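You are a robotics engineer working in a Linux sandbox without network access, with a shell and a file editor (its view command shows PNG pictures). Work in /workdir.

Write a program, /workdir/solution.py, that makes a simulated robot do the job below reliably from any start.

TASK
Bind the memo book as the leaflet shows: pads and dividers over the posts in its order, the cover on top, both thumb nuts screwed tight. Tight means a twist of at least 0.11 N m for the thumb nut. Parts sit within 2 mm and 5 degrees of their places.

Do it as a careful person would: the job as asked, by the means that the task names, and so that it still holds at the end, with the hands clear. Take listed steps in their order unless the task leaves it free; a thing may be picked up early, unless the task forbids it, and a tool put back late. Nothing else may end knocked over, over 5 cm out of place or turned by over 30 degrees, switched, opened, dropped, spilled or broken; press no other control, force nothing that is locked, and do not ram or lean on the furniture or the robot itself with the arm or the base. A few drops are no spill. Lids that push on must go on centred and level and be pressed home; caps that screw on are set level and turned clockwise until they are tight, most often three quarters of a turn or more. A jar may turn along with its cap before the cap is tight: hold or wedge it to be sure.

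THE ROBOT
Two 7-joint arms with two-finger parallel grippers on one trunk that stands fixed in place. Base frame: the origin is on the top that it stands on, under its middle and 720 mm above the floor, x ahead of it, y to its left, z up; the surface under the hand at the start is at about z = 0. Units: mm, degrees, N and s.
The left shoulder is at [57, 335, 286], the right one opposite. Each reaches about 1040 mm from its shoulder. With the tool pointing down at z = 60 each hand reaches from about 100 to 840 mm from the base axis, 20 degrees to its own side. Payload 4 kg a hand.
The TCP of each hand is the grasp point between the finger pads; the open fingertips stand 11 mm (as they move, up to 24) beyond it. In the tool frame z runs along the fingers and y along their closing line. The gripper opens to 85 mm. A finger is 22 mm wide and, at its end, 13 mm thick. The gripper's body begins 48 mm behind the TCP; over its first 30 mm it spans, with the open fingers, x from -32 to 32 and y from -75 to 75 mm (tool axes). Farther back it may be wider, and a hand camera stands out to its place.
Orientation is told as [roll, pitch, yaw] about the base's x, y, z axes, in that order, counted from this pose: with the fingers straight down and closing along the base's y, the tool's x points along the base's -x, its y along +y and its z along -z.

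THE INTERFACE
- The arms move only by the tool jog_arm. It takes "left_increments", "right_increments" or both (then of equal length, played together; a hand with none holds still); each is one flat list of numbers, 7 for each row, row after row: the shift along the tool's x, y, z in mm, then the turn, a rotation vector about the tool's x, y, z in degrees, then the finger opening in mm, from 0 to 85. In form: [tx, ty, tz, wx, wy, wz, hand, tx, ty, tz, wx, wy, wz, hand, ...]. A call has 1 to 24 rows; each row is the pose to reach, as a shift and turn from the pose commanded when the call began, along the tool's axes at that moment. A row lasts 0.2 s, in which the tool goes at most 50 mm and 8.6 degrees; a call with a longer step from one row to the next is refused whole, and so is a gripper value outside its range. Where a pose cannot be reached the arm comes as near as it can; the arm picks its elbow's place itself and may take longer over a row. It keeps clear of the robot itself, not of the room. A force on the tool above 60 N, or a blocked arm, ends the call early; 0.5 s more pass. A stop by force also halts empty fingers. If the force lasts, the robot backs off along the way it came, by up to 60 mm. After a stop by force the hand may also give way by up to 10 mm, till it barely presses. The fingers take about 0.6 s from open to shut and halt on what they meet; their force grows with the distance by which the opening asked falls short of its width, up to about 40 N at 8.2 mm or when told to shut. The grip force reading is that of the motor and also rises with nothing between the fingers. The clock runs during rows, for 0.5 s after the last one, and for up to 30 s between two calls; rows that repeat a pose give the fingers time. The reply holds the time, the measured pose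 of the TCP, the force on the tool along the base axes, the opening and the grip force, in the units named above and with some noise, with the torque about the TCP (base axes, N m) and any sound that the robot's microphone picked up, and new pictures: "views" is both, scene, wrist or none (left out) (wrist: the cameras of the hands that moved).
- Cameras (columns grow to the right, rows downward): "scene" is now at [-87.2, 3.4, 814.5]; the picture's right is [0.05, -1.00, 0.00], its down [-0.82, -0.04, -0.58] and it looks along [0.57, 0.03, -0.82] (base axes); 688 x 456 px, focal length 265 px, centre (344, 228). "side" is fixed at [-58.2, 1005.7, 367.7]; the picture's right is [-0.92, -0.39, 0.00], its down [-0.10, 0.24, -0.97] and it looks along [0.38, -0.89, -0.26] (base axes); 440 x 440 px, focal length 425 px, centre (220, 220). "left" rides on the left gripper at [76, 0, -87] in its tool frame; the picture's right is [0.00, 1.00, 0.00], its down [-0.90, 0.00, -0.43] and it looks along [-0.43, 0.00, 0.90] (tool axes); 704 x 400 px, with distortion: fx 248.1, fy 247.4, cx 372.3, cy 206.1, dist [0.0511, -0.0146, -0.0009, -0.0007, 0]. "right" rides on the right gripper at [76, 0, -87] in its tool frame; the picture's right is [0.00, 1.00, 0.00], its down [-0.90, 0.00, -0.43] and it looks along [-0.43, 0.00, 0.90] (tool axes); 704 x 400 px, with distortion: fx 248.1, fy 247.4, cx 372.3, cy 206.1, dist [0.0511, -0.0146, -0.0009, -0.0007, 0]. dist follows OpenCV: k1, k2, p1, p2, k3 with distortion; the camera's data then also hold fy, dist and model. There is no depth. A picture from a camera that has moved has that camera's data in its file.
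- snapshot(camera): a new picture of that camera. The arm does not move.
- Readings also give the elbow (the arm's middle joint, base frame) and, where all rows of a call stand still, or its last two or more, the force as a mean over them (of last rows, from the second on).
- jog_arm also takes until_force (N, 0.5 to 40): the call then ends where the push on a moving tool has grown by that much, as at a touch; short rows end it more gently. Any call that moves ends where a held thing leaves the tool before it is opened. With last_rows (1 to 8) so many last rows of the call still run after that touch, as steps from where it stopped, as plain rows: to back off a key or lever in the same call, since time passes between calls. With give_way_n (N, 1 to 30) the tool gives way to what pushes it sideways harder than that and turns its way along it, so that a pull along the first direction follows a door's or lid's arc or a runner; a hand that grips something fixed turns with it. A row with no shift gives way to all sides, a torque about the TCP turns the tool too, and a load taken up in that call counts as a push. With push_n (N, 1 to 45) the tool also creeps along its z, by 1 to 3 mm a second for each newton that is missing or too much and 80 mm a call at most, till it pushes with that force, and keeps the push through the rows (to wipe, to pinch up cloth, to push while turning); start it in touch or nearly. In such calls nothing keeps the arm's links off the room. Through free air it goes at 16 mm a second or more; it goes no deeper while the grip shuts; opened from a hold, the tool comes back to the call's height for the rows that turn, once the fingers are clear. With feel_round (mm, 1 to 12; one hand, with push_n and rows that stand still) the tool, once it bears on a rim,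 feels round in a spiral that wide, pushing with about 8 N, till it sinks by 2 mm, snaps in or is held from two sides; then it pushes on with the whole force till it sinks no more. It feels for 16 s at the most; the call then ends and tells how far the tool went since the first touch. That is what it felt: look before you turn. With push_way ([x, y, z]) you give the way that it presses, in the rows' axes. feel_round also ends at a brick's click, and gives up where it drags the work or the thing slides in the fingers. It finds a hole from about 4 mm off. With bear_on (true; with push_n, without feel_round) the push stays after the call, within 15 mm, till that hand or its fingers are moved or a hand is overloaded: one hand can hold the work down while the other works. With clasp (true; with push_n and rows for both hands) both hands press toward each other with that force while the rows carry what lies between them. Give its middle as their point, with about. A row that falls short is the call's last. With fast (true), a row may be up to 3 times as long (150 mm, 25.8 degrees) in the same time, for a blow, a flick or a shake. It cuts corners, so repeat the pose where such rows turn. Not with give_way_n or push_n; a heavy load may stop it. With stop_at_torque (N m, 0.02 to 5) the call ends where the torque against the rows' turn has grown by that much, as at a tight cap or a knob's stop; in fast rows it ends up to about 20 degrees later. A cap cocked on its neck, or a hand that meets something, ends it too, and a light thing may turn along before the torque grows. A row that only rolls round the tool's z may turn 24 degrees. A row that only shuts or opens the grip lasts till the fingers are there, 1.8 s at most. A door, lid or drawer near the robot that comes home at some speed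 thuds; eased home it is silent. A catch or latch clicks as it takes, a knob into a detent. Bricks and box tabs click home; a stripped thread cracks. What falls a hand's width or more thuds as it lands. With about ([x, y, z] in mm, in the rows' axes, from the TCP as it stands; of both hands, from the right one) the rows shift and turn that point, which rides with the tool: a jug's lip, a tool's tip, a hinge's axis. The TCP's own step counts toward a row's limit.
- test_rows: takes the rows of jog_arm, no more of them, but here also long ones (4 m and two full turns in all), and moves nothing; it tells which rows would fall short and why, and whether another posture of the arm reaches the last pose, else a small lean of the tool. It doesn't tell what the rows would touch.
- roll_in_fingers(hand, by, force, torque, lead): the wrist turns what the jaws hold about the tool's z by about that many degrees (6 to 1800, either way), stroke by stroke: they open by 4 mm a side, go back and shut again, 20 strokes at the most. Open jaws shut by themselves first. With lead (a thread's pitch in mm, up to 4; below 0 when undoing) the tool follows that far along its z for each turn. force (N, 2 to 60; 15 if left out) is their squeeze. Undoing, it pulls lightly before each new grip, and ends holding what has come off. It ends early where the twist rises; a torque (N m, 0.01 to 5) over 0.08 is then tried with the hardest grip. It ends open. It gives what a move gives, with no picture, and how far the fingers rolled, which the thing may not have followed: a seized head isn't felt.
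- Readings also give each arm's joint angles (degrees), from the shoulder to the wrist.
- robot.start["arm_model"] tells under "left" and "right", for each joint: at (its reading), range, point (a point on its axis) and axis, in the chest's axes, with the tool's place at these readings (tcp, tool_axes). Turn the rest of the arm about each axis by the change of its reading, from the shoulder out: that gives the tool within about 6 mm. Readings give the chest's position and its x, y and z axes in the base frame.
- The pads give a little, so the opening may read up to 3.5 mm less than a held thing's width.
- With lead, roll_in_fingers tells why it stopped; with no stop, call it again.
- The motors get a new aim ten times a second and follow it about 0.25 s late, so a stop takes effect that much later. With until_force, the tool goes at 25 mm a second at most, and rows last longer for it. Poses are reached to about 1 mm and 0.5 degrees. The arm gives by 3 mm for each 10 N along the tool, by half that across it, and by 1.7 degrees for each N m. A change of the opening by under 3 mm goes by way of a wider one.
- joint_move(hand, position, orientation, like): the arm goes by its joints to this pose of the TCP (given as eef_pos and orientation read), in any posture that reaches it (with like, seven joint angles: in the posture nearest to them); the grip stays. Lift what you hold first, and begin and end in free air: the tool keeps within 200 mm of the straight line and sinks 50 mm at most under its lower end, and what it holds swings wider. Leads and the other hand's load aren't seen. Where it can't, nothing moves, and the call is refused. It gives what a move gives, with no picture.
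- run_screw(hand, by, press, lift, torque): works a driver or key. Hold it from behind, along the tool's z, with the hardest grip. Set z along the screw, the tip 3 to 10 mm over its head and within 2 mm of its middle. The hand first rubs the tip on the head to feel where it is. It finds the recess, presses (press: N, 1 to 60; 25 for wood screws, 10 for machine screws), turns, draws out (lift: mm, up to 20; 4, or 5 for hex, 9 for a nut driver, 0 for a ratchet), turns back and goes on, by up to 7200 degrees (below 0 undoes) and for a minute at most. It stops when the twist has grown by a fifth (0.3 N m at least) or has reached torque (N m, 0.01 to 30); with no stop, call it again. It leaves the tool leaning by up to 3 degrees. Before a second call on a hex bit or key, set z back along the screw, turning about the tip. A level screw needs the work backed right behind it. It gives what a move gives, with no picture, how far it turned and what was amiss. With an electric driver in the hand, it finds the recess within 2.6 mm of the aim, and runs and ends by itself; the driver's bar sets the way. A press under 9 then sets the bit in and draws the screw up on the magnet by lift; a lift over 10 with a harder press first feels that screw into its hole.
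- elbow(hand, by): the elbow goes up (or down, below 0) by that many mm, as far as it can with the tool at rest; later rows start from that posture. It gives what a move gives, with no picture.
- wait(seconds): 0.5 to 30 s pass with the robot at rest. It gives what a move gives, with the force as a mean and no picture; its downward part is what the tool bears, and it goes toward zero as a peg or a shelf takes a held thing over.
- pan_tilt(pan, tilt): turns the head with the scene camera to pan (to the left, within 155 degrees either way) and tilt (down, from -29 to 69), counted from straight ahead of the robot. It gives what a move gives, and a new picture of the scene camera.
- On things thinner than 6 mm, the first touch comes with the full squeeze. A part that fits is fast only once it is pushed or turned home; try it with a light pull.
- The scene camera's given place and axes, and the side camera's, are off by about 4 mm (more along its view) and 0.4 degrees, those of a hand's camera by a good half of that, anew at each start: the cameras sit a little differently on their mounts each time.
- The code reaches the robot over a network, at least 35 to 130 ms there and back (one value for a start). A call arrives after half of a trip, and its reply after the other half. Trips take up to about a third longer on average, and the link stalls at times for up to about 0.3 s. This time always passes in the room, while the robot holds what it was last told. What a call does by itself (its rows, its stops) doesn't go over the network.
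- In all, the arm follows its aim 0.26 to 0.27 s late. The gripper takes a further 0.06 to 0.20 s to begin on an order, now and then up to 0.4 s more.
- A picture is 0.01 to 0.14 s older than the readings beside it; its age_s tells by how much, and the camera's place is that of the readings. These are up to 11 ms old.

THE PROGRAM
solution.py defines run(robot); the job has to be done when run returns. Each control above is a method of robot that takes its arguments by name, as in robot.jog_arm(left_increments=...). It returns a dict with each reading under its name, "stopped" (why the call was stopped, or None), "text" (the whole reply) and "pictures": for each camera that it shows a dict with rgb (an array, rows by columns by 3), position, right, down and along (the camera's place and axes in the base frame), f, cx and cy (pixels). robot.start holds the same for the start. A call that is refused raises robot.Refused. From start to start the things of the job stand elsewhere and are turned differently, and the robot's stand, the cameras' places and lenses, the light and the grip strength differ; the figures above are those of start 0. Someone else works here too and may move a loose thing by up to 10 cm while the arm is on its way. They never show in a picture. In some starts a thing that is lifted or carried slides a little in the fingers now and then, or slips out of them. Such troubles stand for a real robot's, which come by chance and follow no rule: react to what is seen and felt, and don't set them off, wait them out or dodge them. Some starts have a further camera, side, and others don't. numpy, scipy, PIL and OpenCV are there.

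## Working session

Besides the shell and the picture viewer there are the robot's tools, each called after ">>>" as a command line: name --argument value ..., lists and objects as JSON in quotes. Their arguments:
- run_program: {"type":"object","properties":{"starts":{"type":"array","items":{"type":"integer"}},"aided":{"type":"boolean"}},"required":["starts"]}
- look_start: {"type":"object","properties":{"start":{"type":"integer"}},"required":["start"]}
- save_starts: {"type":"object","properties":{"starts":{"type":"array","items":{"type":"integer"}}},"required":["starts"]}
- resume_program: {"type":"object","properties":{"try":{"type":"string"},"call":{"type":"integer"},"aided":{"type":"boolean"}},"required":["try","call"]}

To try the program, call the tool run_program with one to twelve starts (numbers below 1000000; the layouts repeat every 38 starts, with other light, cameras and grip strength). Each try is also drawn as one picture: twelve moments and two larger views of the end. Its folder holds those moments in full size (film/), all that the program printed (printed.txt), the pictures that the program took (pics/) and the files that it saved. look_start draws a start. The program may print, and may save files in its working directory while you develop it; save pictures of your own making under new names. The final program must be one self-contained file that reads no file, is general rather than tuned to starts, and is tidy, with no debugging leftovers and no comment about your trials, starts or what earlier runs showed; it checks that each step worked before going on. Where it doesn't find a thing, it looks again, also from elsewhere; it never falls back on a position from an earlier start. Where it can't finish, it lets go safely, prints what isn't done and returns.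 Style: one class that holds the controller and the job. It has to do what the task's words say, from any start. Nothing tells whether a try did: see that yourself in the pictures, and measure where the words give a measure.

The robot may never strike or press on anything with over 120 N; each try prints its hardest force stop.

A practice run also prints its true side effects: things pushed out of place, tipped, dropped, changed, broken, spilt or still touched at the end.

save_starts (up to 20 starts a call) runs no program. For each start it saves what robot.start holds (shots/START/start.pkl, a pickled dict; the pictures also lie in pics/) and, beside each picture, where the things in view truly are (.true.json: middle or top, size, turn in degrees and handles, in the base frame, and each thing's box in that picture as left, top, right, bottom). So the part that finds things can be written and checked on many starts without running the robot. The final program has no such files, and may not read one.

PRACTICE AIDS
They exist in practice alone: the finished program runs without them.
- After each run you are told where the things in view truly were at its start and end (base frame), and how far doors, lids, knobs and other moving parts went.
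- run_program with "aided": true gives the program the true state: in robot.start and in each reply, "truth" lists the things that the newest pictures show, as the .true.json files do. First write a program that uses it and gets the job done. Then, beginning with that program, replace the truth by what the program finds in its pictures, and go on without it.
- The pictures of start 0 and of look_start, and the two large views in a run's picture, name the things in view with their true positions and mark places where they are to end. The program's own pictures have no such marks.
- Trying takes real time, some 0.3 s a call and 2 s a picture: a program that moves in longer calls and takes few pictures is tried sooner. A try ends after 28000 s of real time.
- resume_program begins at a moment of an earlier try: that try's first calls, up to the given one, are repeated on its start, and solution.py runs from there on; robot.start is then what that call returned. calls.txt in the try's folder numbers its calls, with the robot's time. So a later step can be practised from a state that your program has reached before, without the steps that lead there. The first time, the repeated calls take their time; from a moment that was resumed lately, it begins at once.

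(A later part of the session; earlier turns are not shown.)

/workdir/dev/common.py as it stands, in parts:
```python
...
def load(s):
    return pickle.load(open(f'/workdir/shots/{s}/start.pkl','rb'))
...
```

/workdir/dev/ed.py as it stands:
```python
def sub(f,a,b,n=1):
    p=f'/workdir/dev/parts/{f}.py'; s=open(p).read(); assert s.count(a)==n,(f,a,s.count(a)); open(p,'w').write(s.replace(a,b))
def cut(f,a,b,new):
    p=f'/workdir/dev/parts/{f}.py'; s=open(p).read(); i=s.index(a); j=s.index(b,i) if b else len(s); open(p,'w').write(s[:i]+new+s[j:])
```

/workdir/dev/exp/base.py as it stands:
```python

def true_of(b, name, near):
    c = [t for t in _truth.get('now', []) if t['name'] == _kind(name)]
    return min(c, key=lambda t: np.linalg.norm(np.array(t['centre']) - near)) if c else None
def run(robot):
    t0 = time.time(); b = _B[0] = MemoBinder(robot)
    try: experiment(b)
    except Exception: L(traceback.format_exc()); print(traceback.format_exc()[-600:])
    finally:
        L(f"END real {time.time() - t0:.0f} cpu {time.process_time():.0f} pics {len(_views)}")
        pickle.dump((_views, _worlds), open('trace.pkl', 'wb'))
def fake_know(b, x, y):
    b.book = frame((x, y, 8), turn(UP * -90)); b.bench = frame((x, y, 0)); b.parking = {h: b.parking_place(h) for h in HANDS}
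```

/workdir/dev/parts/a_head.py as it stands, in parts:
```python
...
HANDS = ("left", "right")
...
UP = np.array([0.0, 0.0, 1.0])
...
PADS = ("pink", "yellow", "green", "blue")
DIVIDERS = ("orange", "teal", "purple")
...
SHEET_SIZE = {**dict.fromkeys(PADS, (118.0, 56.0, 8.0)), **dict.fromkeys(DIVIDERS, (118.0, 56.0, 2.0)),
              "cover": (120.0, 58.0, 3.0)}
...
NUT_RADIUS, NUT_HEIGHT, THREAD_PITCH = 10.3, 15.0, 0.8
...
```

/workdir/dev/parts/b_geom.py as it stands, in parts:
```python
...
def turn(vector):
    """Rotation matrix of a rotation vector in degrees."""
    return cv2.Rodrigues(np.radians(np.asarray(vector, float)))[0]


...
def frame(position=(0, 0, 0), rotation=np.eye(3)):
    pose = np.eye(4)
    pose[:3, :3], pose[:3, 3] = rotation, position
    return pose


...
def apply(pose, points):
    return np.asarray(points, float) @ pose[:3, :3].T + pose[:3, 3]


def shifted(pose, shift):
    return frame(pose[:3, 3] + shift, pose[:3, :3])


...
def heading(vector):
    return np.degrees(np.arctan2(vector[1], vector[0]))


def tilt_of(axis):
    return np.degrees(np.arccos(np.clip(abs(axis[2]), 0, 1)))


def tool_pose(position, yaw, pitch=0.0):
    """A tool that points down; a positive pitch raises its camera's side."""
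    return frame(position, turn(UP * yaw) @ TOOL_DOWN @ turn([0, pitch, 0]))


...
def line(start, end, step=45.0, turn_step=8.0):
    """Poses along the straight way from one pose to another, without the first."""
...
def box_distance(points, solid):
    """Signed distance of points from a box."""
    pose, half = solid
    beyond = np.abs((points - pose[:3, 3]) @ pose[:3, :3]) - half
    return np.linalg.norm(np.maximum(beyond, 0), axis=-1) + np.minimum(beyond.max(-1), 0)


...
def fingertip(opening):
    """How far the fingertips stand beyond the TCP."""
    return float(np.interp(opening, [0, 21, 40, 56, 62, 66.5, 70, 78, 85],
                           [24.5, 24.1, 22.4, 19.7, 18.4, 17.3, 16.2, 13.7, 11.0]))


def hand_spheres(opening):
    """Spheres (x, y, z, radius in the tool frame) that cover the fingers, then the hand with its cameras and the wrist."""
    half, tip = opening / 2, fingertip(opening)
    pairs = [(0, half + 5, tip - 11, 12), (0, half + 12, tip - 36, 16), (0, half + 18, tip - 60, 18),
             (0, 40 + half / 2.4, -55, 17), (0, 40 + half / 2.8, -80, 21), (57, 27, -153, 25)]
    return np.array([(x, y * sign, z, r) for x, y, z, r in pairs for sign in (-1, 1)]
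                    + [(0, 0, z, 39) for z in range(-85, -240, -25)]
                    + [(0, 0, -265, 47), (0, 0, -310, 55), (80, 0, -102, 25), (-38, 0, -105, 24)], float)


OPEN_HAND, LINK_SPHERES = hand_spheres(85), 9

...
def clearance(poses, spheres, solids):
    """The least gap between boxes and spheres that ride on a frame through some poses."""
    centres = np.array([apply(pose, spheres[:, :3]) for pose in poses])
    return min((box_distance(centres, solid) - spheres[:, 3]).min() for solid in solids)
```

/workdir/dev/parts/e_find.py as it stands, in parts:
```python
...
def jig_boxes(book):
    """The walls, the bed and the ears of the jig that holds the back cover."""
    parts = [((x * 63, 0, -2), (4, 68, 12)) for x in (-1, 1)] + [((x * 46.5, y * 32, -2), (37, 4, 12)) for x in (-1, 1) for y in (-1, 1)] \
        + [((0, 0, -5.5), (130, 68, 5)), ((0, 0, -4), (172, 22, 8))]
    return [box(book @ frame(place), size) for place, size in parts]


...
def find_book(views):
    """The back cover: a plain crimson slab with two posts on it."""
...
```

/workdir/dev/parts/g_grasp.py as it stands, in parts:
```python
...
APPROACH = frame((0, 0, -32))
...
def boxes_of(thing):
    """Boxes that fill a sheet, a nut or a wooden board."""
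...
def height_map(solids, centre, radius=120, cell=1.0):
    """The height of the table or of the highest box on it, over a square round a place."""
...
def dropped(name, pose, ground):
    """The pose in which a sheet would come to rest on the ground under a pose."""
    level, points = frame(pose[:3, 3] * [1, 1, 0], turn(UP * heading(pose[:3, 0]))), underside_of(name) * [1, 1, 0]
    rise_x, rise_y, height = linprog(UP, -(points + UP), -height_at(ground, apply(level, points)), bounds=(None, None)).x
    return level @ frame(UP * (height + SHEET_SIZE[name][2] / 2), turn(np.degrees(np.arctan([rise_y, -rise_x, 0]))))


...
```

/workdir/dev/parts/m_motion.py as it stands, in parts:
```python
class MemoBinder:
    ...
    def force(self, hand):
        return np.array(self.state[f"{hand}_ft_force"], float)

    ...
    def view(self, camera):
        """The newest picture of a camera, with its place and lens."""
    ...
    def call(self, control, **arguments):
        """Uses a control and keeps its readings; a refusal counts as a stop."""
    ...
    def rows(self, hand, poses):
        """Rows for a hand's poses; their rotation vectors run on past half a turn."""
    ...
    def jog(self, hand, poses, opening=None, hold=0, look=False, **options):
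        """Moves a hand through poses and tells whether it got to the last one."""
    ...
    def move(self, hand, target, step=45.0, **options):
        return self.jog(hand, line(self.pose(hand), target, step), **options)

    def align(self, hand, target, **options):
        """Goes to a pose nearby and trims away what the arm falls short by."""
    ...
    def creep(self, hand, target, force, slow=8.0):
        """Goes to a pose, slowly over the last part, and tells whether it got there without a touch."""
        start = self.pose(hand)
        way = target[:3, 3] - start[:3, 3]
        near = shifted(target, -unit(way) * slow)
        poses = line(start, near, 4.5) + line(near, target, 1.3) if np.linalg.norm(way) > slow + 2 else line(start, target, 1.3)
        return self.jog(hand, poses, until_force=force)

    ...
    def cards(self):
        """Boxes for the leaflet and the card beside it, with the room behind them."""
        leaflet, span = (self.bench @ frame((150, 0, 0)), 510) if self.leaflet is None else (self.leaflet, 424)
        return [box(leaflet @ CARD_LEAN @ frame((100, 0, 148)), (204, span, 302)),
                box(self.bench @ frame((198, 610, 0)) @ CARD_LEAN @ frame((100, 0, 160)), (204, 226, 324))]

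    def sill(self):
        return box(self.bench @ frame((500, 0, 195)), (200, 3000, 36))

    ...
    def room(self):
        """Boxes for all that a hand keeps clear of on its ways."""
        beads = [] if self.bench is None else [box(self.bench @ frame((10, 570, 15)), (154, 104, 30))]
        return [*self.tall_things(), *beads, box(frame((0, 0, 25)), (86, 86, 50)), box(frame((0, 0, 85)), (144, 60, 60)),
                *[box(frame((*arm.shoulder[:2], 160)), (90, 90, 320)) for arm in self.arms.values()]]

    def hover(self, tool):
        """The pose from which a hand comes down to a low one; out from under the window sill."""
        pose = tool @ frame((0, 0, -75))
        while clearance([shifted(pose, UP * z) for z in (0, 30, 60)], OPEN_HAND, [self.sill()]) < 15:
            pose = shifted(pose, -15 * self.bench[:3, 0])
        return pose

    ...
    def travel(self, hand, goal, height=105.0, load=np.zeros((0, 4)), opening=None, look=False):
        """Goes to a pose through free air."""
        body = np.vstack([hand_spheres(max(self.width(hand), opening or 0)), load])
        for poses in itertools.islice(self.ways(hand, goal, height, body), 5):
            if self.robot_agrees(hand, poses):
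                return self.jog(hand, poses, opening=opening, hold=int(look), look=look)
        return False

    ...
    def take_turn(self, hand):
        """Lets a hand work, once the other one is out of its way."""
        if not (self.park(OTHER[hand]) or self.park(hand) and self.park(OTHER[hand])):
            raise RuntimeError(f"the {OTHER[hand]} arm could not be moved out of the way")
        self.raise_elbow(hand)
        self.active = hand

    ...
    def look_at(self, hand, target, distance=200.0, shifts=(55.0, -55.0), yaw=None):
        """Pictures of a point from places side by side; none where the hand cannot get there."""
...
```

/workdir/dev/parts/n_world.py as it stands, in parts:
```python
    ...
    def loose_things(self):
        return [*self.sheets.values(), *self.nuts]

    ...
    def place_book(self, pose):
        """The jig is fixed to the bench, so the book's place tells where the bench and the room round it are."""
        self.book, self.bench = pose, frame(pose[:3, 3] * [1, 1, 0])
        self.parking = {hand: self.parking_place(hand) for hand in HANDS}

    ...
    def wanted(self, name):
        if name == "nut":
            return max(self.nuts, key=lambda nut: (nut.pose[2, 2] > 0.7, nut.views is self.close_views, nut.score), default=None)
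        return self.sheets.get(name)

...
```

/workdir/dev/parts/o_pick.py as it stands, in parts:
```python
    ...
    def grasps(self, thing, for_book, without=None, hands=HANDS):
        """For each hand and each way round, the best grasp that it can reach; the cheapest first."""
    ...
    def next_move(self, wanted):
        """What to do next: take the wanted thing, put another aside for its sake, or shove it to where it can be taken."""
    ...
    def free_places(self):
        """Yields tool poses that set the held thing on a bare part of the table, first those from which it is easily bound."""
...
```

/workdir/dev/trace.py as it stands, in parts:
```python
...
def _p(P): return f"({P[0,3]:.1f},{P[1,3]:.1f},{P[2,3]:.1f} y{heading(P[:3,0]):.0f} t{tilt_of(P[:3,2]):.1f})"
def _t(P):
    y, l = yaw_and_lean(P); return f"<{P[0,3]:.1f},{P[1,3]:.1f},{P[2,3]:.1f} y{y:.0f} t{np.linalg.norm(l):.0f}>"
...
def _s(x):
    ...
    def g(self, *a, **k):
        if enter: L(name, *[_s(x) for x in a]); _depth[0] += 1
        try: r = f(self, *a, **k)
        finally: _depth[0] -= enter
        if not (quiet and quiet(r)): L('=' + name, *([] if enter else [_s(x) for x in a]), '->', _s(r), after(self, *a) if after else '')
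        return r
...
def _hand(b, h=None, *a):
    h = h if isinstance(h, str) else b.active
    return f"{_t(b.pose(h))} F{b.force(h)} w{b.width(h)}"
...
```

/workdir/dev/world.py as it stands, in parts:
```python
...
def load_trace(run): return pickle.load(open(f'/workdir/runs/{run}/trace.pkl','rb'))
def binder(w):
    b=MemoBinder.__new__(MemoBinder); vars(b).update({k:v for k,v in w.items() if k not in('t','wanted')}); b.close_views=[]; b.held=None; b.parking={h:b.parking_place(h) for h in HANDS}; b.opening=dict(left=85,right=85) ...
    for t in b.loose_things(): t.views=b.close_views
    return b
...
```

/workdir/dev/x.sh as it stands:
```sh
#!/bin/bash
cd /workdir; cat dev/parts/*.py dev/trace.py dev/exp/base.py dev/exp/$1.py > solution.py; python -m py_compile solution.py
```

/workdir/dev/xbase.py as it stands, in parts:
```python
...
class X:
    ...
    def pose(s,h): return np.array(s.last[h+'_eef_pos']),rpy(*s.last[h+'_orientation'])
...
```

```bash
cd /workdir && cat > dev/t26.py <<'E'
exec(open('/workdir/dev/world.py').read())
names=['mast','wall','side','sill','leaf','card','beads','f1','f2','s1','s2']
for run,t,hand,pos in (('017_start81',581.6,'left',(663.8,328.3,53.5)),('017_start79',836,'right',(615.2,-22.4,69.2))):
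    views,worlds=load_trace(run); w=max((w for w in worlds if w['t']<t+0.1),key=lambda w:w['t'])
    b=binder(w); b.place_book(b.book); thing=b.wanted(w['wanted']); g=b.grasps(thing,True,hands=[hand])[0]
    print(w['t'],_s(g),_t(b.hover(g.tool)),_t(g.tool@APPROACH), _p(b.bench))
    P=frame(pos,g.tool[:3,:3]); S=hand_spheres(71)
    for n,s in zip(names,b.room()):
        d=box_distance(apply(P,S[:,:3]),s)-S[:,3]
        if d.min()<25: print('  ',n,d.min().round(1),S[d.argmin()],apply(P,S[d.argmin(),:3]).round())
E
grep -n "84[0-9]\.\|83[0-9]\." runs/017_start79/log.txt | cut -c1-200 | head; grep " 84[0-9]\." runs/017_start79/calls.txt; python dev/t26.py
```

```text
209: 838.7   =take_in 2items [626.1 -29.6   3.8] 160 -> None cover(623.8,-29.1,4.0 y74 t4.9)s0.95 err[-0.2 -0.1 -1. ]y-0t-0
210: 838.7   next move[cover(623.8,-29.1,4.0 y74 t4.9) s0.95 book=True ['r8.6', 'l9.0'] grasp[r<624.2,-33.7,24.1 y74 t12> c8.6 u-5 p10 r0 o71 b2.8]] 1.1s
211: 838.7   pick move[cover(623.8,-29.1,4.0 y74 t4.9) s0.95 book=True ['r8.6', 'l9.0'] grasp[r<624.2,-33.7,24.1 y74 t12> c8.6 u-5 p10 r0 o71 b2.8]]
212: 844.0     fit cover(623.5,-29.4,4.0 y74 t5.5) s0.94  err[-0.5 -0.4 -1. ]y-0t0
213: 844.0    =still_there cover(623.6,-29.2,3.8 y74 t5.3) s0.95 view -> True  err[-0.4 -0.2 -1.2]y-0t0
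214: 848.7    =reach_down right <625.0,-29.9,24.5 y74 t11> 71.0 -> False <615.2,-22.4,69.2 y74 t11> F[-1.1  0.5 -0.1] w71.2
311 840.4 s test_rows
312 844.0 s jog_arm
313 845.0 s test_rows
314 846.0 s jog_arm
315 848.7 s jog_arm
581.6 grasp[l<673.4,333.3,22.0 y46 t17> c7.0 u-10 p-20 r-5 o71 b3.9] <611.5,319.3,93.7 y46 t17> <666.2,327.3,52.6 y46 t17> (290.1,29.7,0.0 y0 t0.0)
   sill 3.5 [ -38.    0. -105.   24.] [665. 335. 165.]
   leaf 12.3 [  57.  -27. -153.   25.] [611. 242. 184.]
824.9 grasp[r<630.3,-19.0,22.2 y73 t12> c7.1 u11 p10 r-2 o71 b3.3] <593.1,-6.0,95.6 y73 t12> <633.6,-13.4,53.5 y73 t12> (290.6,-319.1,0.0 y0 t0.0)
   sill 15.2 [  0.         -52.67857143 -80.          21.        ] [674. -24. 145.]
   leaf 15.5 [  80.    0. -102.   25.] [604. -80. 185.]
```

```bash
cd /workdir && cat > dev/exp/sill.py <<'E'
def adopt(b, run, t):
    views, worlds = pickle.load(open(f'/workdir/runs/{run}/trace.pkl', 'rb')); w = max((w for w in worlds if w['t'] < t + 0.1), key=lambda w: w['t'])
    for k in ('sheets', 'nuts', 'boards', 'leaflet', 'bound', 'started'): setattr(b, k, w[k])
    b.place_book(w['book'])
    for t in b.loose_things(): t.views = b.close_views
def experiment(b):
    five = b.state['left_eef_pos'] and find_book([b.view(c) for c in ('scene', *HANDS)]).pose[1, 3] > -100
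    run, t, hand = ('017_start81', 581.6, 'left') if five else ('017_start79', 838.7, 'right')
    adopt(b, run, t); g = b.grasps(b.sheets['cover'], True, hands=[hand])[0]; print(_s(g))
    b.take_turn(hand); print(b.travel(hand, b.hover(g.tool), 130, opening=85))
    b.opening[hand] = 71.0
    r = b.call('jog_arm', **b.rows(hand, line(b.pose(hand), g.tool @ APPROACH, 20) + [g.tool @ APPROACH]), until_force=6); print(r['text'][:600])
    b.move(hand, b.hover(g.tool), 15, opening=85); b.opening[hand] = 71.0
    for p in line(b.pose(hand), g.tool @ APPROACH, 4) + line(g.tool @ APPROACH, g.tool, 3):
        b.jog(hand, [p], hold=2); S = hand_spheres(71); P = b.pose(hand)
        d = [box_distance(apply(P, S[:, :3]), s) - S[:, 3] for s in (b.sill(), b.cards()[0])]
        print(_hand(b, hand), b.state[hand + '_ft_torque'], [(round(x.min()), int(x.argmin())) for x in d])
        if np.linalg.norm(b.force(hand)) > 12: break
E
dev/x.sh sill
```

```text
(no output)
```

>>> run_program --starts '[81,79]'

```text
start 81: the program ran to its end; ended at 37 s after 25 calls; force stops 0; side effects: none; picture: runs/018_start81/film.png
truly, at the start (base frame, mm): punched note pad middle [192.0, 184.0, 4.0], turned 62.0 degrees; tab divider middle [428.0, 292.0, 19.0], turned -89.0 degrees; punched note pad middle [277.0, -172.0, 7.0], turned 99.0 degrees; tab divider middle [425.0, -303.0, 19.0], turned -92.0 degrees; punched note pad middle [287.0, 322.0, 16.0], turned -142.0 degrees; tab divider middle [251.0, -299.0, 19.0], turned -92.0 degrees; punched note pad middle [509.0, -321.0, 20.0], turned 12.0 degrees; front cover middle [666.0, 325.0, 6.0], turned -134.0 degrees; thumb nut middle [377.0, 174.0, 8.0], turned 25.0 degrees; thumb nut middle [216.0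, 41.0, 8.0], turned -105.0 degrees; page rest middle [471.0, 299.0, 9.0], turned -89.0 degrees; leaflet middle [599.0, 4.0, 118.0], turned -92.0 degrees; nut board middle [400.0, 30.0, 8.0], turned -90.0 degrees; page rest middle [382.0, -295.0, 9.0], turned -92.0 degrees; back cover middle [290.0, 30.0, 31.0], turned -90.0 degrees; window handle middle [779.0, 207.0, 607.0], turned to 0.0 degrees (shut 0.0, open 90.0)
truly, at the end (base frame, mm): punched note pad middle [192.0, 184.0, 4.0], turned 62.0 degrees; tab divider middle [428.0, 292.0, 19.0], turned -89.0 degrees; punched note pad middle [277.0, -172.0, 7.0], turned 99.0 degrees; tab divider middle [425.0, -303.0, 19.0], turned -92.0 degrees; punched note pad middle [287.0, 322.0, 16.0], turned -142.0 degrees; tab divider middle [251.0, -299.0, 19.0], turned -92.0 degrees; punched note pad middle [509.0, -321.0, 20.0], turned 12.0 degrees; front cover middle [666.0, 325.0, 6.0], turned -134.0 degrees; thumb nut middle [377.0, 174.0, 8.0], turned 25.0 degrees; thumb nut middle [216.0, 41.0, 8.0], turned -105.0 degrees; page rest middle [471.0, 299.0, 9.0], turned -89.0 degrees; page rest middle [382.0, -295.0, 9.0], turned -92.0 degrees; bead pattern card middle [583.0, 640.0, 128.0], turned -90.0 degrees; leaflet middle [599.0, 4.0, 118.0], turned -92.0 degrees; nut board middle [400.0, 30.0, 8.0], turned -90.0 degrees; round bead middle [350.0, 625.0, 19.0], turned -90.0 degrees
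truly, parts that move: window handle turns from 0 (shut) to 90 (open) degrees: 0 at the start, 0 to 0 on the way, 0 at the end
grasp[l<673.4,333.3,22.0 y46 t17> c6.8 u-10 p-20 r-5 o71 b3.9]
True
t: 12.0
left_eef_pos: [660.3, 326.9, 56.8]
left_orientation: [-1.9, -17.0, 46.3]
left_ft_force: [0.0, -0.6, 0.2]
left_ft_torque: [0.01, -0.03, 0.0]
left_gripper_width: 71.3
left_gripper_force: 0.1
left_joint angles: [-9.4, 51.0, -28.1, 86.3, 51.0, 45.7, 90.4]
left_elbow: [380.0, 388.3, 552.5]
right_eef_pos: [379.0, -349.9, 260.8]
right_orientation: [-0.1, -0.1, -63.6]
right_ft_force: [-0.7, 0.3, 0.2]
right_ft_torque: [0.0, 0.01, 0.04]
right_gripper_width: 85.1
right_gripper_force: 0.1
right_joint angles: [-21.0, 5.7, -18.9, 110.0, 2.1, 64.7, 117.7]
right_elbow: [94.5, -350.0, 704.6]
left joint
<615.1,321.0,91.5 y46 t17> F[-1.1 -0.3 -0.4] w71.4 [-0.03, 0.02, -0.01] [(34, 8), (35, 8)]
<618.1,318.7,89.9 y46 t17> F[-0.4  0.6 -0.1] w71.4 [-0.01, -0.01, 0.01] [(32, 8), (33, 8)]
<620.3,321.4,86.1 y46 t17> F[-0.2  0.2  0.2] w71.4 [0.03, -0.01, -0.02] [(30, 8), (36, 8)]
<623.7,321.4,85.3 y46 t17> F[ 0.4  0.2 -0.7] w71.4 [-0.02, 0.01, 0.0] [(27, 8), (36, 8)]
<626.9,321.9,81.9 y46 t17> F[-0.5  1.5  0.4] w71.4 [-0.04, -0.01, 0.02] [(25, 8), (37, 21)]
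<629.7,321.6,80.7 y46 t17> F[0.2 0.3 0.2] w71.4 [0.03, 0.02, -0.01] [(24, 8), (34, 21)]
<631.8,322.8,77.8 y46 t17> F[-0.2  1.   1.1] w71.4 [0.01, -0.01, -0.02] [(23, 8), (32, 21)]
<636.3,322.3,76.1 y46 t17> F[-0.4  0.   0.1] w71.4 [0.02, 0.03, 0.02] [(20, 8), (28, 21)]
<638.7,323.6,72.4 y46 t17> F[-0.8 -0.1 -0.6] w71.4 [0.01, 0.02, -0.01] [(20, 8), (26, 21)]
<641.6,323.8,70.2 y46 t17> F[0.2 0.  0.3] w71.4 [-0.01, -0.02, -0.01] [(20, 8), (24, 21)]
<644.7,323.9,69.3 y46 t17> F[ 0.3 -0.4  0.1] w71.4 [0.02, -0.03, 0.0] [(18, 8), (20, 21)]
<648.4,325.4,65.8 y46 t17> F[-0.5  0.6 -0.1] w71.4 [-0.01, 0.05, 0.0] [(16, 22), (19, 21)]
<650.4,324.4,64.9 y46 t17> F[-0.2  0.9 -0.6] w71.4 [0.0, 0.0, 0.0] [(14, 22), (18, 21)]
<654.9,326.1,61.6 y46 t17> F[0.3 0.1 0.1] w71.4 [-0.03, -0.02, -0.03] [(9, 22), (16, 21)]
<656.8,326.4,59.7 y46 t17> F[-0.4  0.5 -0.3] w71.4 [0.01, -0.02, -0.05] [(8, 22), (15, 21)]
<660.1,326.7,57.2 y46 t17> F[ 0.1 -0.4  0.5] w71.4 [-0.01, -0.02, 0.0] [(6, 22), (14, 21)]
<662.6,326.9,55.8 y46 t18> F[-2.2  0.7  2.1] w71.4 [-0.03, -0.36, -0.1] [(5, 22), (14, 10)]
<664.6,326.3,54.2 y45 t18> F[-9.8  1.7  4.4] w71.4 [-0.27, -1.4, -0.32] [(5, 22), (13, 10)]
<663.7,326.9,50.0 y45 t18> F[-14.4  -0.1   4.8] w71.4 [-0.21, -1.97, -0.47] [(7, 22), (11, 10)]

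start 79: the program ran to its end; ended at 28 s after 18 calls; force stops 0; side effects: none; picture: runs/018_start79/film.png
truly, at the start (base frame, mm): punched note pad middle [346.0, -30.0, 24.0], turned -21.0 degrees; tab divider middle [380.0, -7.0, 19.0], turned -98.0 degrees; punched note pad middle [163.0, -602.0, 24.0], turned 19.0 degrees; tab divider middle [300.0, -550.0, 19.0], turned -87.0 degrees; punched note pad middle [149.0, -35.0, 4.0], turned 81.0 degrees; tab divider middle [126.0, -558.0, 19.0], turned -87.0 degrees; punched note pad middle [339.0, -582.0, 24.0], turned 127.0 degrees; front cover middle [624.0, -29.0, 5.0], turned 74.0 degrees; thumb nut middle [273.0, -179.0, 8.0], turned -18.0 degrees; thumb nut middle [217.0, -303.0, 8.0], turned -28.0 degrees; page rest middle [424.0, -6.0, 9.0], turned -98.0 degrees; page rest middle [256.0, -545.0, 9.0], turned -87.0 degrees; pen end knob middle [300.0, 225.0, 19.0], turned -90.0 degrees; leaflet middle [576.0, -328.0, 118.0], turned -92.0 degrees; nut board middle [400.0, -320.0, 8.0], turned -90.0 degrees; back cover middle [290.0, -320.0, 31.0], turned -90.0 degrees
truly, at the end (base frame, mm): punched note pad middle [346.0, -30.0, 24.0], turned -21.0 degrees; tab divider middle [380.0, -7.0, 19.0], turned -98.0 degrees; punched note pad middle [163.0, -602.0, 24.0], turned 19.0 degrees; tab divider middle [300.0, -550.0, 19.0], turned -87.0 degrees; punched note pad middle [149.0, -35.0, 4.0], turned 81.0 degrees; tab divider middle [126.0, -558.0, 19.0], turned -87.0 degrees; punched note pad middle [339.0, -582.0, 24.0], turned 127.0 degrees; front cover middle [624.0, -29.0, 5.0], turned 74.0 degrees; thumb nut middle [273.0, -179.0, 8.0], turned -18.0 degrees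; thumb nut middle [217.0, -303.0, 8.0], turned -28.0 degrees; page rest middle [424.0, -6.0, 9.0], turned -98.0 degrees; round bead middle [350.0, 275.0, 19.0], turned -90.0 degrees; spacer bead middle [300.0, 275.0, 16.0], turned -90.0 degrees; pen end knob middle [300.0, 225.0, 19.0], turned -90.0 degrees; bead pattern card middle [584.0, 290.0, 128.0], turned -90.0 degrees; bead board middle [300.0, 250.0, 10.0], turned -90.0 degrees
grasp[r<625.3,-29.8,24.1 y74 t12> c8.2 u-1 p10 r0 o71 b2.8]
True
t: 12.8
left_eef_pos: [379.7, 299.7, 258.8]
left_orientation: [0.0, -0.1, 54.7]
left_ft_force: [0.1, -0.6, -0.5]
left_ft_torque: [-0.01, -0.01, 0.0]
left_gripper_width: 85.1
left_gripper_force: 0.1
left_joint angles: [15.4, 4.9, 11.1, 111.0, -1.0, 64.2, 121.4]
left_elbow: [98.6, 326.9, 705.8]
right_eef_pos: [613.8, -23.0, 72.9]
right_orientation: [4.8, 10.7, 74.7]
right_ft_force: [-0.3, 0.3, 0.7]
right_ft_torque: [0.0, -0.01, -0.02]
right_gripper_width: 71.2
right_gripper_force: 0.0
right_joint angles: [32.4, 66.8, 5.9, 37.1, -1.3, 87.2, -135.1]
right_elbow: [390.0, -128.9, 451.4]
right joints
<592.1,-18.4,94.2 y74 t12> F[-0.2  0.2 -0.8] w71.1 [-0.03, -0.02, 0.02] [(18, 8), (33, 21)]
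<595.0,-18.1,92.2 y74 t12> F[ 0.2  0.9 -0.7] w71.1 [0.01, 0.02, 0.0] [(16, 8), (31, 21)]
<596.9,-19.5,89.2 y74 t12> F[-0.1  0.8  0.7] w71.1 [0.0, 0.01, -0.03] [(15, 8), (27, 21)]
<600.8,-20.2,86.4 y74 t12> F[-0.1 -0.5 -0.3] w71.1 [0.0, -0.03, 0.02] [(12, 8), (24, 21)]
<602.5,-20.4,83.3 y74 t12> F[ 0.2 -0.6  0.5] w71.1 [-0.01, 0.01, 0.02] [(13, 8), (22, 21)]
<605.3,-20.5,80.9 y74 t12> F[-0.5  0.3 -0.2] w71.1 [0.0, 0.01, -0.02] [(12, 8), (20, 21)]
<608.1,-20.6,77.9 y74 t12> F[-0.3 -1.1  0.1] w71.1 [0.04, -0.01, 0.0] [(12, 8), (18, 21)]
<611.0,-22.0,74.3 y74 t12> F[-0.1 -0.3 -0.3] w71.1 [0.0, 0.0, 0.0] [(13, 8), (15, 21)]
<613.6,-20.8,72.8 y74 t11> F[-0.2 -0.2  0.5] w71.1 [0.0, -0.01, 0.0] [(13, 8), (15, 21)]
<615.7,-22.3,69.9 y75 t11> F[-3.   0.4  1.9] w71.1 [-0.01, -0.54, 0.07] [(15, 8), (13, 21)]
<617.6,-21.2,68.3 y75 t10> F[-10.4   0.    3.5] w71.1 [0.16, -1.48, 0.19] [(15, 8), (13, 21)]
<614.9,-18.2,69.7 y73 t11> F[-47.8 -19.7  -4.7] w71.1 [2.28, -5.54, -0.72] [(15, 8), (16, 21)]
```

```bash
cd /workdir && cat > dev/exp/sill2.py <<'E'
def experiment(b):
    bk = find_book([b.view(c) for c in ('scene', *HANDS)]).pose; x0 = round(bk[0, 3] / 10) * 10; y0 = round(bk[1, 3] / 10) * 10
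    fake_know(b, x0, y0); hand = 'left'; y = y0 + 330
    b.take_turn(hand); print(b.travel(hand, tool_pose((x0 + 250, y, 260), 180), 200, opening=0), x0, y0)
    print(b.move(hand, tool_pose((x0 + 320, y, 240), 180, 88)))
    for z in (235, 222, 212, 200, 185, 172, 162, 150, 130):
        b.align(hand, tool_pose((x0 + 335, y, z), 180, 88))
        ok = b.creep(hand, tool_pose((x0 + 410, y, z), 180, 88), 2.5, 80)
        P = b.pose(hand); print(z, ok, (apply(P, [0, 0, fingertip(0)]) - [x0, 0, 0]).round(1), b.force(hand), b.state[hand + '_ft_torque'])
        b.move(hand, tool_pose((x0 + 335, y, z), 180, 88), 15)
E
dev/x.sh sill2
```

```text
(no output)
```

>>> run_program --starts '[22]'

```text
start 22: the program ran to its end; ended at 133 s after 60 calls; force stops 0; side effects: none; picture: runs/019_start22/film.png
truly, at the start (base frame, mm): punched note pad middle [240.0, 235.0, 24.0], turned 97.0 degrees; tab divider middle [236.0, 170.0, 19.0], turned -86.0 degrees; punched note pad middle [179.0, -278.0, 4.0], turned -79.0 degrees; tab divider middle [410.0, -450.0, 19.0], turned -97.0 degrees; punched note pad middle [104.0, 74.0, 13.0], turned 102.0 degrees; tab divider middle [238.0, -429.0, 19.0], turned -97.0 degrees; punched note pad middle [296.0, -446.0, 23.0], turned -64.0 degrees; front cover middle [291.0, 98.0, 16.0], turned 121.0 degrees; thumb nut middle [129.0, -130.0, 8.0], turned 100.0 degrees; thumb nut middle [398.0, -68.0, 8.0], turned -71.0 degrees; leaflet middle [557.0, -120.0, 118.0], turned -90.0 degrees; page rest middle [368.0, -439.0, 9.0], turned -97.0 degrees; nut board middle [350.0, -120.0, 8.0], turned -90.0 degrees; back cover middle [240.0, -120.0, 31.0], turned -90.0 degrees; page rest middle [279.0,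 179.0, 9.0], turned -86.0 degrees
truly, at the end (base frame, mm): punched note pad middle [240.0, 235.0, 24.0], turned 97.0 degrees; tab divider middle [236.0, 170.0, 19.0], turned -86.0 degrees; punched note pad middle [179.0, -278.0, 4.0], turned -79.0 degrees; tab divider middle [410.0, -450.0, 19.0], turned -97.0 degrees; punched note pad middle [104.0, 74.0, 13.0], turned 102.0 degrees; tab divider middle [238.0, -429.0, 19.0], turned -97.0 degrees; punched note pad middle [296.0, -446.0, 23.0], turned -64.0 degrees; front cover middle [291.0, 98.0, 16.0], turned 121.0 degrees; thumb nut middle [129.0, -130.0, 8.0], turned 100.0 degrees; thumb nut middle [398.0, -68.0, 8.0], turned -71.0 degrees; page rest middle [368.0, -439.0, 9.0], turned -97.0 degrees; bead pattern card middle [534.0, 490.0, 128.0], turned -90.0 degrees; page rest middle [279.0, 179.0, 9.0], turned -86.0 degrees; leaflet middle [557.0, -120.0, 118.0], turned -90.0 degrees; nut board middle [350.0, -120.0, 8.0], turned -90.0 degrees; bead board middle [250.0, 450.0, 10.0], turned -90.0 degrees
True 240 -120
False
235 False [350.4 207.3 237.9] [ 0.2 -0.7 -0.2] [0.02, -0.01, 0.02]
222 False [401.  209.6 221. ] [ 0.2 -1.  -0.1] [0.02, -0.03, 0.03]
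212 False [400.7 208.8 211.9] [ 0.4  0.1 -0.4] [0.01, 0.01, 0.01]
200 False [400.3 209.7 199.6] [0.2 0.7 0.7] [0.03, -0.01, 0.0]
185 False [400.1 210.5 184.6] [-0.5  0.   0. ] [0.02, -0.02, -0.01]
172 False [400.4 209.9 171.2] [-0.2  0.4 -0.5] [-0.02, 0.0, -0.01]
162 True [433.9 209.1 161.6] [ 0.5 -0.4  0.3] [-0.02, -0.02, -0.03]
150 True [433.4 210.5 148.5] [0.3 0.6 0.1] [-0.02, 0.03, 0.0]
130 True [434.4 209.8 129.1] [-0.1 -0.2 -0.4] [-0.01, -0.02, -0.04]
```

```bash
cd /workdir && cat > dev/exp/sill3.py <<'E'
def experiment(b):
    x0, y0 = 240, -120
    fake_know(b, x0, y0); hand = 'left'; y = y0 + 352
    b.take_turn(hand); S = hand_spheres(71)
    print(b.travel(hand, tool_pose((x0 + 290, y, 150), 0), 150, opening=71))
    for yaw in (0, 30, 60, 90, 120, 150, 180):
        b.move(hand, tool_pose((x0 + 290, y, 120), yaw)); out = []
        for z in (120, 90, 60, 30):
            x = x0 + 290
            while clearance([tool_pose((x, y, z), yaw)], S, [b.sill()]) > 32: x += 1
            b.align(hand, tool_pose((x0 + 290, y, z), yaw), until_force=5); b.align(hand, tool_pose((x, y, z), yaw), until_force=3)
            b.creep(hand, tool_pose((x + 50, y, z), yaw), 2.5, 80)
            b.jog(hand, [shifted(b.pose(hand), [1.5, 0, 0])], hold=3)
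            P = b.pose(hand); F = b.force(hand); T = np.array(b.state[hand + '_ft_torque'])
            out.append(f"z{z}: reach {x0 + 400.5 - P[0, 3]:.0f} gap {clearance([P], S, [b.sill()]):.0f} F{F[0]:.0f} rz {T[1] / F[0] * 1000:.0f} ry {-T[2] / F[0] * 1000:.0f}")
            b.move(hand, tool_pose((x0 + 290, y, z), yaw), 15)
        print(yaw, ' | '.join(out))
E
dev/x.sh sill3
```

```text
(no output)
```

>>> run_program --starts '[22]'

```text
start 22: the program ran to its end; ended at 463 s after 280 calls; force stops 0; side effects: none; picture: runs/020_start22/film.png
truly, at the start (base frame, mm): punched note pad middle [240.0, 235.0, 24.0], turned 97.0 degrees; tab divider middle [236.0, 170.0, 19.0], turned -86.0 degrees; punched note pad middle [179.0, -278.0, 4.0], turned -79.0 degrees; tab divider middle [410.0, -450.0, 19.0], turned -97.0 degrees; punched note pad middle [104.0, 74.0, 13.0], turned 102.0 degrees; tab divider middle [238.0, -429.0, 19.0], turned -97.0 degrees; punched note pad middle [296.0, -446.0, 23.0], turned -64.0 degrees; front cover middle [291.0, 98.0, 16.0], turned 121.0 degrees; thumb nut middle [129.0, -130.0, 8.0], turned 100.0 degrees; thumb nut middle [398.0, -68.0, 8.0], turned -71.0 degrees; leaflet middle [557.0, -120.0, 118.0], turned -90.0 degrees; page rest middle [368.0, -439.0, 9.0], turned -97.0 degrees; nut board middle [350.0, -120.0, 8.0], turned -90.0 degrees; back cover middle [240.0, -120.0, 31.0], turned -90.0 degrees; page rest middle [279.0, 179.0, 9.0], turned -86.0 degrees
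truly, at the end (base frame, mm): punched note pad middle [240.0, 235.0, 24.0], turned 97.0 degrees; tab divider middle [236.0, 170.0, 19.0], turned -86.0 degrees; punched note pad middle [179.0, -278.0, 4.0], turned -79.0 degrees; tab divider middle [410.0, -450.0, 19.0], turned -97.0 degrees; punched note pad middle [104.0, 74.0, 13.0], turned 102.0 degrees; tab divider middle [238.0, -429.0, 19.0], turned -97.0 degrees; punched note pad middle [296.0, -446.0, 23.0], turned -64.0 degrees; front cover middle [291.0, 98.0, 16.0], turned 121.0 degrees; thumb nut middle [129.0, -130.0, 8.0], turned 100.0 degrees; thumb nut middle [398.0, -68.0, 8.0], turned -71.0 degrees; page rest middle [279.0, 179.0, 9.0], turned -86.0 degrees; bead pattern card middle [534.0, 490.0, 128.0], turned -90.0 degrees; page rest middle [368.0, -439.0, 9.0], turned -97.0 degrees; leaflet middle [557.0, -120.0, 118.0], turned -90.0 degrees; bead board middle [250.0, 450.0, 10.0], turned -90.0 degrees; beehive bead middle [200.0, 425.0, 22.0], turned -90.0 degrees
False
0 z120: reach 53 gap -5 F-3 rz 52 ry 0 | z90: reach 53 gap -9 F-2 rz 100 ry 14 | z60: reach 46 gap -10 F-1 rz 129 ry -21 | z30: reach 38 gap -0 F0 rz -67 ry 67
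30 z120: reach 54 gap 0 F-3 rz 36 ry 15 | z90: reach 54 gap -3 F-3 rz 69 ry 12 | z60: reach 53 gap 0 F-3 rz 96 ry 12 | z30: reach 45 gap 7 F-4 rz 108 ry -3
60 z120: reach 58 gap -10 F-3 rz 34 ry -3 | z90: reach 58 gap -6 F-3 rz 122 ry -12 | z60: reach 58 gap 18 F-2 rz 135 ry 10 | z30: reach 50 gap 11 F-2 rz 84 ry 0
90 z120: reach 66 gap -8 F-3 rz 23 ry 12 | z90: reach 57 gap -13 F-1 rz 150 ry 36 | z60: reach 58 gap 7 F-2 rz 143 ry -4 | z30: reach 50 gap -2 F-3 rz 135 ry -39
120 z120: reach 57 gap -10 F-4 rz 53 ry 36 | z90: reach 62 gap -4 F-2 rz 120 ry -20 | z60: reach 73 gap -4 F-2 rz 140 ry -15 | z30: reach 71 gap -5 F-1 rz 46 ry -15
150 z120: reach 82 gap -7 F-4 rz 75 ry -25 | z90: reach 90 gap -5 F-2 rz 56 ry -24 | z60: reach 83 gap -5 F-2 rz 78 ry -11 | z30: reach 81 gap -6 F-2 rz 111 ry 22
180 z120: reach 88 gap -11 F-2 rz 90 ry 10 | z90: reach 97 gap -8 F-3 rz 41 ry -11 | z60: reach 80 gap -11 F-3 rz 164 ry 4 | z30: reach 80 gap -2 F-2 rz 145 ry -9
```

```bash
cd /workdir && python - <<'E'
import re
s=open('dev/exp/sill3.py').read().replace('(0, 30, 60, 90, 120, 150, 180)','(0, -30, -60, -90, -120, -150)').replace('(120, 90, 60, 30)','(120, 90, 70, 50, 22)').replace(" rz {T[1] / F[0] * 1000:.0f} ry {-T[2] / F[0] * 1000:.0f}","")
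s=s.replace("    for yaw in (0, -30","    b.look_at(hand, (x0 + 330, y0 + 215, 60), 260, (0,), -70); b.look_at(hand, (x0 + 330, y0 + 215, 60), 300, (0,), -40); b.travel(hand, tool_pose((x0 + 290, y, 150), 0), 150, opening=71)\n    for yaw in (0, -30")
open('dev/exp/sill3.py','w').write(s)
E
dev/x.sh sill3
```

```text
(no output)
```

>>> run_program --starts '[22]'

```text
start 22: the program ran to its end; ended at 363 s after 238 calls; force stops 0; side effects: none; picture: runs/021_start22/film.png
truly, at the start (base frame, mm): punched note pad middle [240.0, 235.0, 24.0], turned 97.0 degrees; tab divider middle [236.0, 170.0, 19.0], turned -86.0 degrees; punched note pad middle [179.0, -278.0, 4.0], turned -79.0 degrees; tab divider middle [410.0, -450.0, 19.0], turned -97.0 degrees; punched note pad middle [104.0, 74.0, 13.0], turned 102.0 degrees; tab divider middle [238.0, -429.0, 19.0], turned -97.0 degrees; punched note pad middle [296.0, -446.0, 23.0], turned -64.0 degrees; front cover middle [291.0, 98.0, 16.0], turned 121.0 degrees; thumb nut middle [129.0, -130.0, 8.0], turned 100.0 degrees; thumb nut middle [398.0, -68.0, 8.0], turned -71.0 degrees; leaflet middle [557.0, -120.0, 118.0], turned -90.0 degrees; page rest middle [368.0, -439.0, 9.0], turned -97.0 degrees; nut board middle [350.0, -120.0, 8.0], turned -90.0 degrees; back cover middle [240.0, -120.0, 31.0], turned -90.0 degrees; page rest middle [279.0, 179.0, 9.0], turned -86.0 degrees
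truly, at the end (base frame, mm): punched note pad middle [240.0, 235.0, 24.0], turned 97.0 degrees; tab divider middle [236.0, 170.0, 19.0], turned -86.0 degrees; punched note pad middle [179.0, -278.0, 4.0], turned -79.0 degrees; tab divider middle [410.0, -450.0, 19.0], turned -97.0 degrees; punched note pad middle [104.0, 74.0, 13.0], turned 102.0 degrees; tab divider middle [238.0, -429.0, 19.0], turned -97.0 degrees; punched note pad middle [296.0, -446.0, 23.0], turned -64.0 degrees; front cover middle [291.0, 98.0, 16.0], turned 121.0 degrees; thumb nut middle [129.0, -130.0, 8.0], turned 100.0 degrees; thumb nut middle [398.0, -68.0, 8.0], turned -71.0 degrees; bead pattern card middle [534.0, 490.0, 128.0], turned -90.0 degrees; page rest middle [368.0, -439.0, 9.0], turned -97.0 degrees; page rest middle [279.0, 179.0, 9.0], turned -86.0 degrees; bead board middle [250.0, 450.0, 10.0], turned -90.0 degrees; leaflet middle [557.0, -120.0, 118.0], turned -90.0 degrees; beehive bead middle [200.0, 425.0, 22.0], turned -90.0 degrees
False
0 z120: reach 53 gap -5 F-3 | z90: reach 53 gap -9 F-4 | z70: reach 52 gap -9 F-3 | z50: reach 45 gap -0 F-3 | z22: reach 39 gap 0 F-1
-30 z120: reach 54 gap 1 F-2 | z90: reach 54 gap -3 F-3 | z70: reach 54 gap -3 F-1 | z50: reach 54 gap 6 F-2 | z22: reach 40 gap 3 F-3
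-60 z120: reach 67 gap 0 F0 | z90: reach 65 gap -1 F-0 | z70: reach 66 gap 13 F1 | z50: reach 64 gap 25 F0 | z22: reach 64 gap 24 F-0
-90 z120: reach 109 gap 59 F-1 | z90: reach 108 gap 59 F-0 | z70: reach 107 gap 59 F-0 | z50: reach 105 gap 57 F-0 | z22: reach 105 gap 58 F0
-120 z120: reach 103 gap 58 F1 | z90: reach 102 gap 57 F1 | z70: reach 102 gap 57 F-0 | z50: reach 100 gap 56 F1 | z22: reach 99 gap 57 F-0
-150 z120: reach 98 gap 56 F0 | z90: reach 98 gap 56 F0 | z70: reach 97 gap 57 F1 | z50: reach 95 gap 55 F1 | z22: reach 94 gap 54 F0
```

```bash
cd /workdir && python - <<'E'
exec(open('/workdir/dev/ed.py').read())
cut('b_geom','    pairs = [','OPEN_HAND,','''    pairs = [(0, half + 5, tip - 11, 12), (0, half + 12, tip - 36, 16), (0, half + 18, tip - 60, 18),
             (0, half / 2 + 32, -55, 18), (0, half / 2 + 28, -80, 20), (-3, 13, -122, 44), (56, 26, -153, 24)]
    return np.array([(x, y * sign, z, r) for x, y, z, r in pairs for sign in (-1, 1)]
                    + [(0, 0, z, 39) for z in (-85, -160, -185, -210, -235)]
                    + [(0, 0, -265, 47), (0, 0, -310, 55), (78, 0, -102, 22), (-33, 0, -100, 22)], float)


''')
E
ls runs/021_start22/pics; grep -n "CARD_LEAN" dev/parts/*.py | head -3; python - <<'E'
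import cv2,glob,numpy as np
f=sorted(glob.glob('/workdir/runs/021_start22/pics/*left.png'))
s=cv2.imread('/workdir/shots/5/pics/000_side.png'); s=cv2.resize(s[130:330,40:300],None,fx=2,fy=2,interpolation=cv2.INTER_CUBIC)
cv2.imwrite('/workdir/v/a.png',np.hstack([cv2.imread(f[1]),s]))
E
```

```text
000_left.json
000_left.png
000_right.json
000_right.png
000_scene.json
000_scene.png
000_side.json
000_side.png
007_left.json
007_left.png
011_left.json
011_left.png
dev/parts/f_leaflet.py:7:CARD_LEAN = frame(rotation=turn([0, 40, 0]))
dev/parts/f_leaflet.py:14:    return apply(CARD_LEAN, np.stack([0 * across, 202 - 101 * across, 270 - 87.5 * down], -1))
dev/parts/m_motion.py:136:        return [box(leaflet @ CARD_LEAN @ frame((100, 0, 148)), (204, span, 302)),
```

View /workdir/v/a.png

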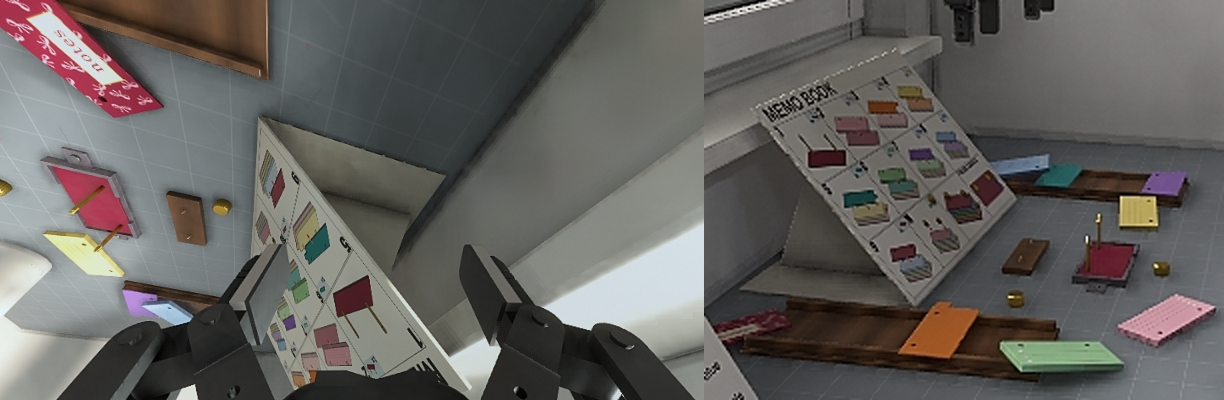

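```bash
cd /workdir && cat > dev/layout.py <<'E'
exec(open('/workdir/dev/world.py').read())
import json
_W=load_trace('017_start9')[1][0]
ORDER=['pink','orange','yellow','teal','green','purple','blue','cover']
def layout(n):
    lists=[json.load(open(f))['things'] for f in sorted(glob.glob(f'/workdir/shots/{n}/pics/*.true.json'))]
    key=lambda t:(t['name'],tuple(t['centre'])); th={key(t):t for l in lists for t in l}
    # order the things by merging the lists
    import functools
    before={(key(a),key(c)) for l in lists for i,a in enumerate(l) for c in l[i+1:]}
    things=sorted(th.values(),key=lambda t:sum((key(o),key(t)) in before for o in th.values() if o['name']==t['name']))
    of=lambda name:[t for t in things if t['name']==name]
    b=binder(pickle.loads(pickle.dumps(_W))); b.sheets={}; b.nuts=[]; b.boards=[]; b.bound=[]; b.started=[]; b.misses=[]
    bk=of('back cover')[0]['centre'] if of('back cover') else np.array(of('nut board')[0]['centre'])-[110,0,0] if of('nut board') else None
    if bk is None: bk={13:(290,-420)}.get(n)
    if bk is None: return None
    b.place_book(frame((bk[0],bk[1],8),turn(UP*-90)))
    lf=of('leaflet')[0] if of('leaflet') else dict(centre=[bk[0]+317,bk[1]],yaw=-90)
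    b.leaflet=frame((*lf['centre'][:2],0),turn(UP*(lf['yaw']+90)))@frame((-117,0,0))
    for t in of('page rest'): b.boards.append(SimpleNamespace(name='rest',pose=frame((*t['centre'][:2],3),turn(UP*(t['yaw']+90)))))
    b.boards.append(SimpleNamespace(name='nut board',pose=frame((bk[0]+110,bk[1],4),turn(UP*90))))
    todo=list(zip(PADS,of('punched note pad')))+list(zip(DIVIDERS,of('tab divider')))+[('cover',t) for t in of('front cover')]
    for name,t in sorted(todo,key=lambda x:(x[0] not in DIVIDERS,x[1]['centre'][2])):
        P=frame(t['centre'],turn(UP*t['yaw']))@frame((-6.5*(name in DIVIDERS),0,0))
        under=[s for x in b.boards for s in boxes_of(x)]+jig_boxes(b.book)
        opts=[dropped(name,P,height_map(under+[s for x in sub for s in boxes_of(x)],P[:3,3])) for sub in ([],list(b.sheets.values()),[x for x in b.sheets.values() if x.name in DIVIDERS])]
        P=min(opts,key=lambda Q:abs(Q[2,3]-t['centre'][2])+0.3*abs(tilt_of(Q[:3,2])-t['tilt']))
        b.sheets[name]=SimpleNamespace(name=name,pose=P,score=.9,views=b.close_views,off=abs(P[2,3]-t['centre'][2]))
    for t in of('thumb nut'):
        st=t['tilt']<45; b.nuts.append(SimpleNamespace(name='nut',pose=frame(t['centre'],np.eye(3) if st else turn(UP*t['yaw'])@turn([0,90,0])),standing=st,score=.9,views=b.close_views))
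    return b
def play(b,verbose=False):
    notes=[]
    for name in ORDER+['nut','nut']:
        if b.wanted(name) is None: notes.append(f'no {name}'); continue
        for _ in range(5):
            m=b.next_move(b.wanted(name)); t=m.thing
            if verbose: print('   ',_s(m)[5:])
            if m.push: notes.append(f'push {t.name} c{m.push.cost:.1f}'); t.pose=m.push.result; continue
            if not m.grasps: notes.append(f'**STUCK {t.name}{_p(t.pose)}')
            elif m.grasps[0].cost>6 or not m.for_book: notes.append(f"{'' if m.for_book else 'aside '}{t.name} c{m.grasps[0].cost:.1f}")
            if m.for_book or not m.grasps:
                if name=='nut': b.nuts=[x for x in b.nuts if x is not t]; b.started.append(len(b.started))
                else: b.sheets.pop(t.name,None); b.bound.append(name)
                break
            g=m.grasps[0]; b.sheets.pop(t.name,None); b.nuts=[x for x in b.nuts if x is not t]
            b.held=SimpleNamespace(hand=g.hand,name=t.name,width=g.width,grip=g.grip); pose0=b.pose; b.pose=lambda h:g.tool
            tool=next(b.free_places(),None); del b.pose; b.held=None
            if tool is None: notes.append('**NO PLACE'); break
            P=tool@g.grip; t.standing=True; t.pose=frame((*P[:2,3],(NUT_HEIGHT if t.name=='nut' else SHEET_SIZE[t.name][2])/2),np.eye(3) if t.name=='nut' else turn(UP*heading(P[:3,0])))
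            if t.name=='nut': b.nuts.append(t)
            else: b.sheets[t.name]=t
    return notes
if __name__=='__main__' and sys.argv[0].endswith('layout.py'):
    ns=[int(a) for a in sys.argv[1:] if a!='-v']
    for n in ns or range(38):
        b=layout(n); t0=time.time()
        if b is None: print(n,'no book'); continue
        off=[f'{s.name}~{s.off:.0f}' for s in b.sheets.values() if s.off>2.5]
        print(n,b.book[:2,3],off or '',play(b,'-v' in sys.argv),f'{time.time()-t0:.0f}s',flush=True)
E
(python dev/layout.py $(seq 0 18) > /tmp/l1.txt 2>&1 &); timeout 570 python dev/layout.py $(seq 19 37) > /tmp/l2.txt 2>&1; cat /tmp/l1.txt /tmp/l2.txt
```

```text
0 [290.  80.]  ['cover c14.1'] 96s
1 [290.  30.]  ['push blue c6.2'] 92s
2 [ 290. -120.]  [] 76s
3 [ 290. -320.] ['cover~4'] ['aside blue c0.1', '**STUCK cover(624.0,-29.0,1.5 y74 t0.0)'] 168s
19 [ 290. -120.]  ['purple c6.4'] 56s
20 [ 290. -220.]  ['aside cover c1.4'] 86s
21 [ 290. -320.]  ['aside green c0.9', 'aside blue c2.3'] 185s
22 [ 240. -120.]  ['aside cover c0.5', 'aside blue c0.8'] 92s
23 [290. 180.]  ['push cover c3.3'] 70s
```

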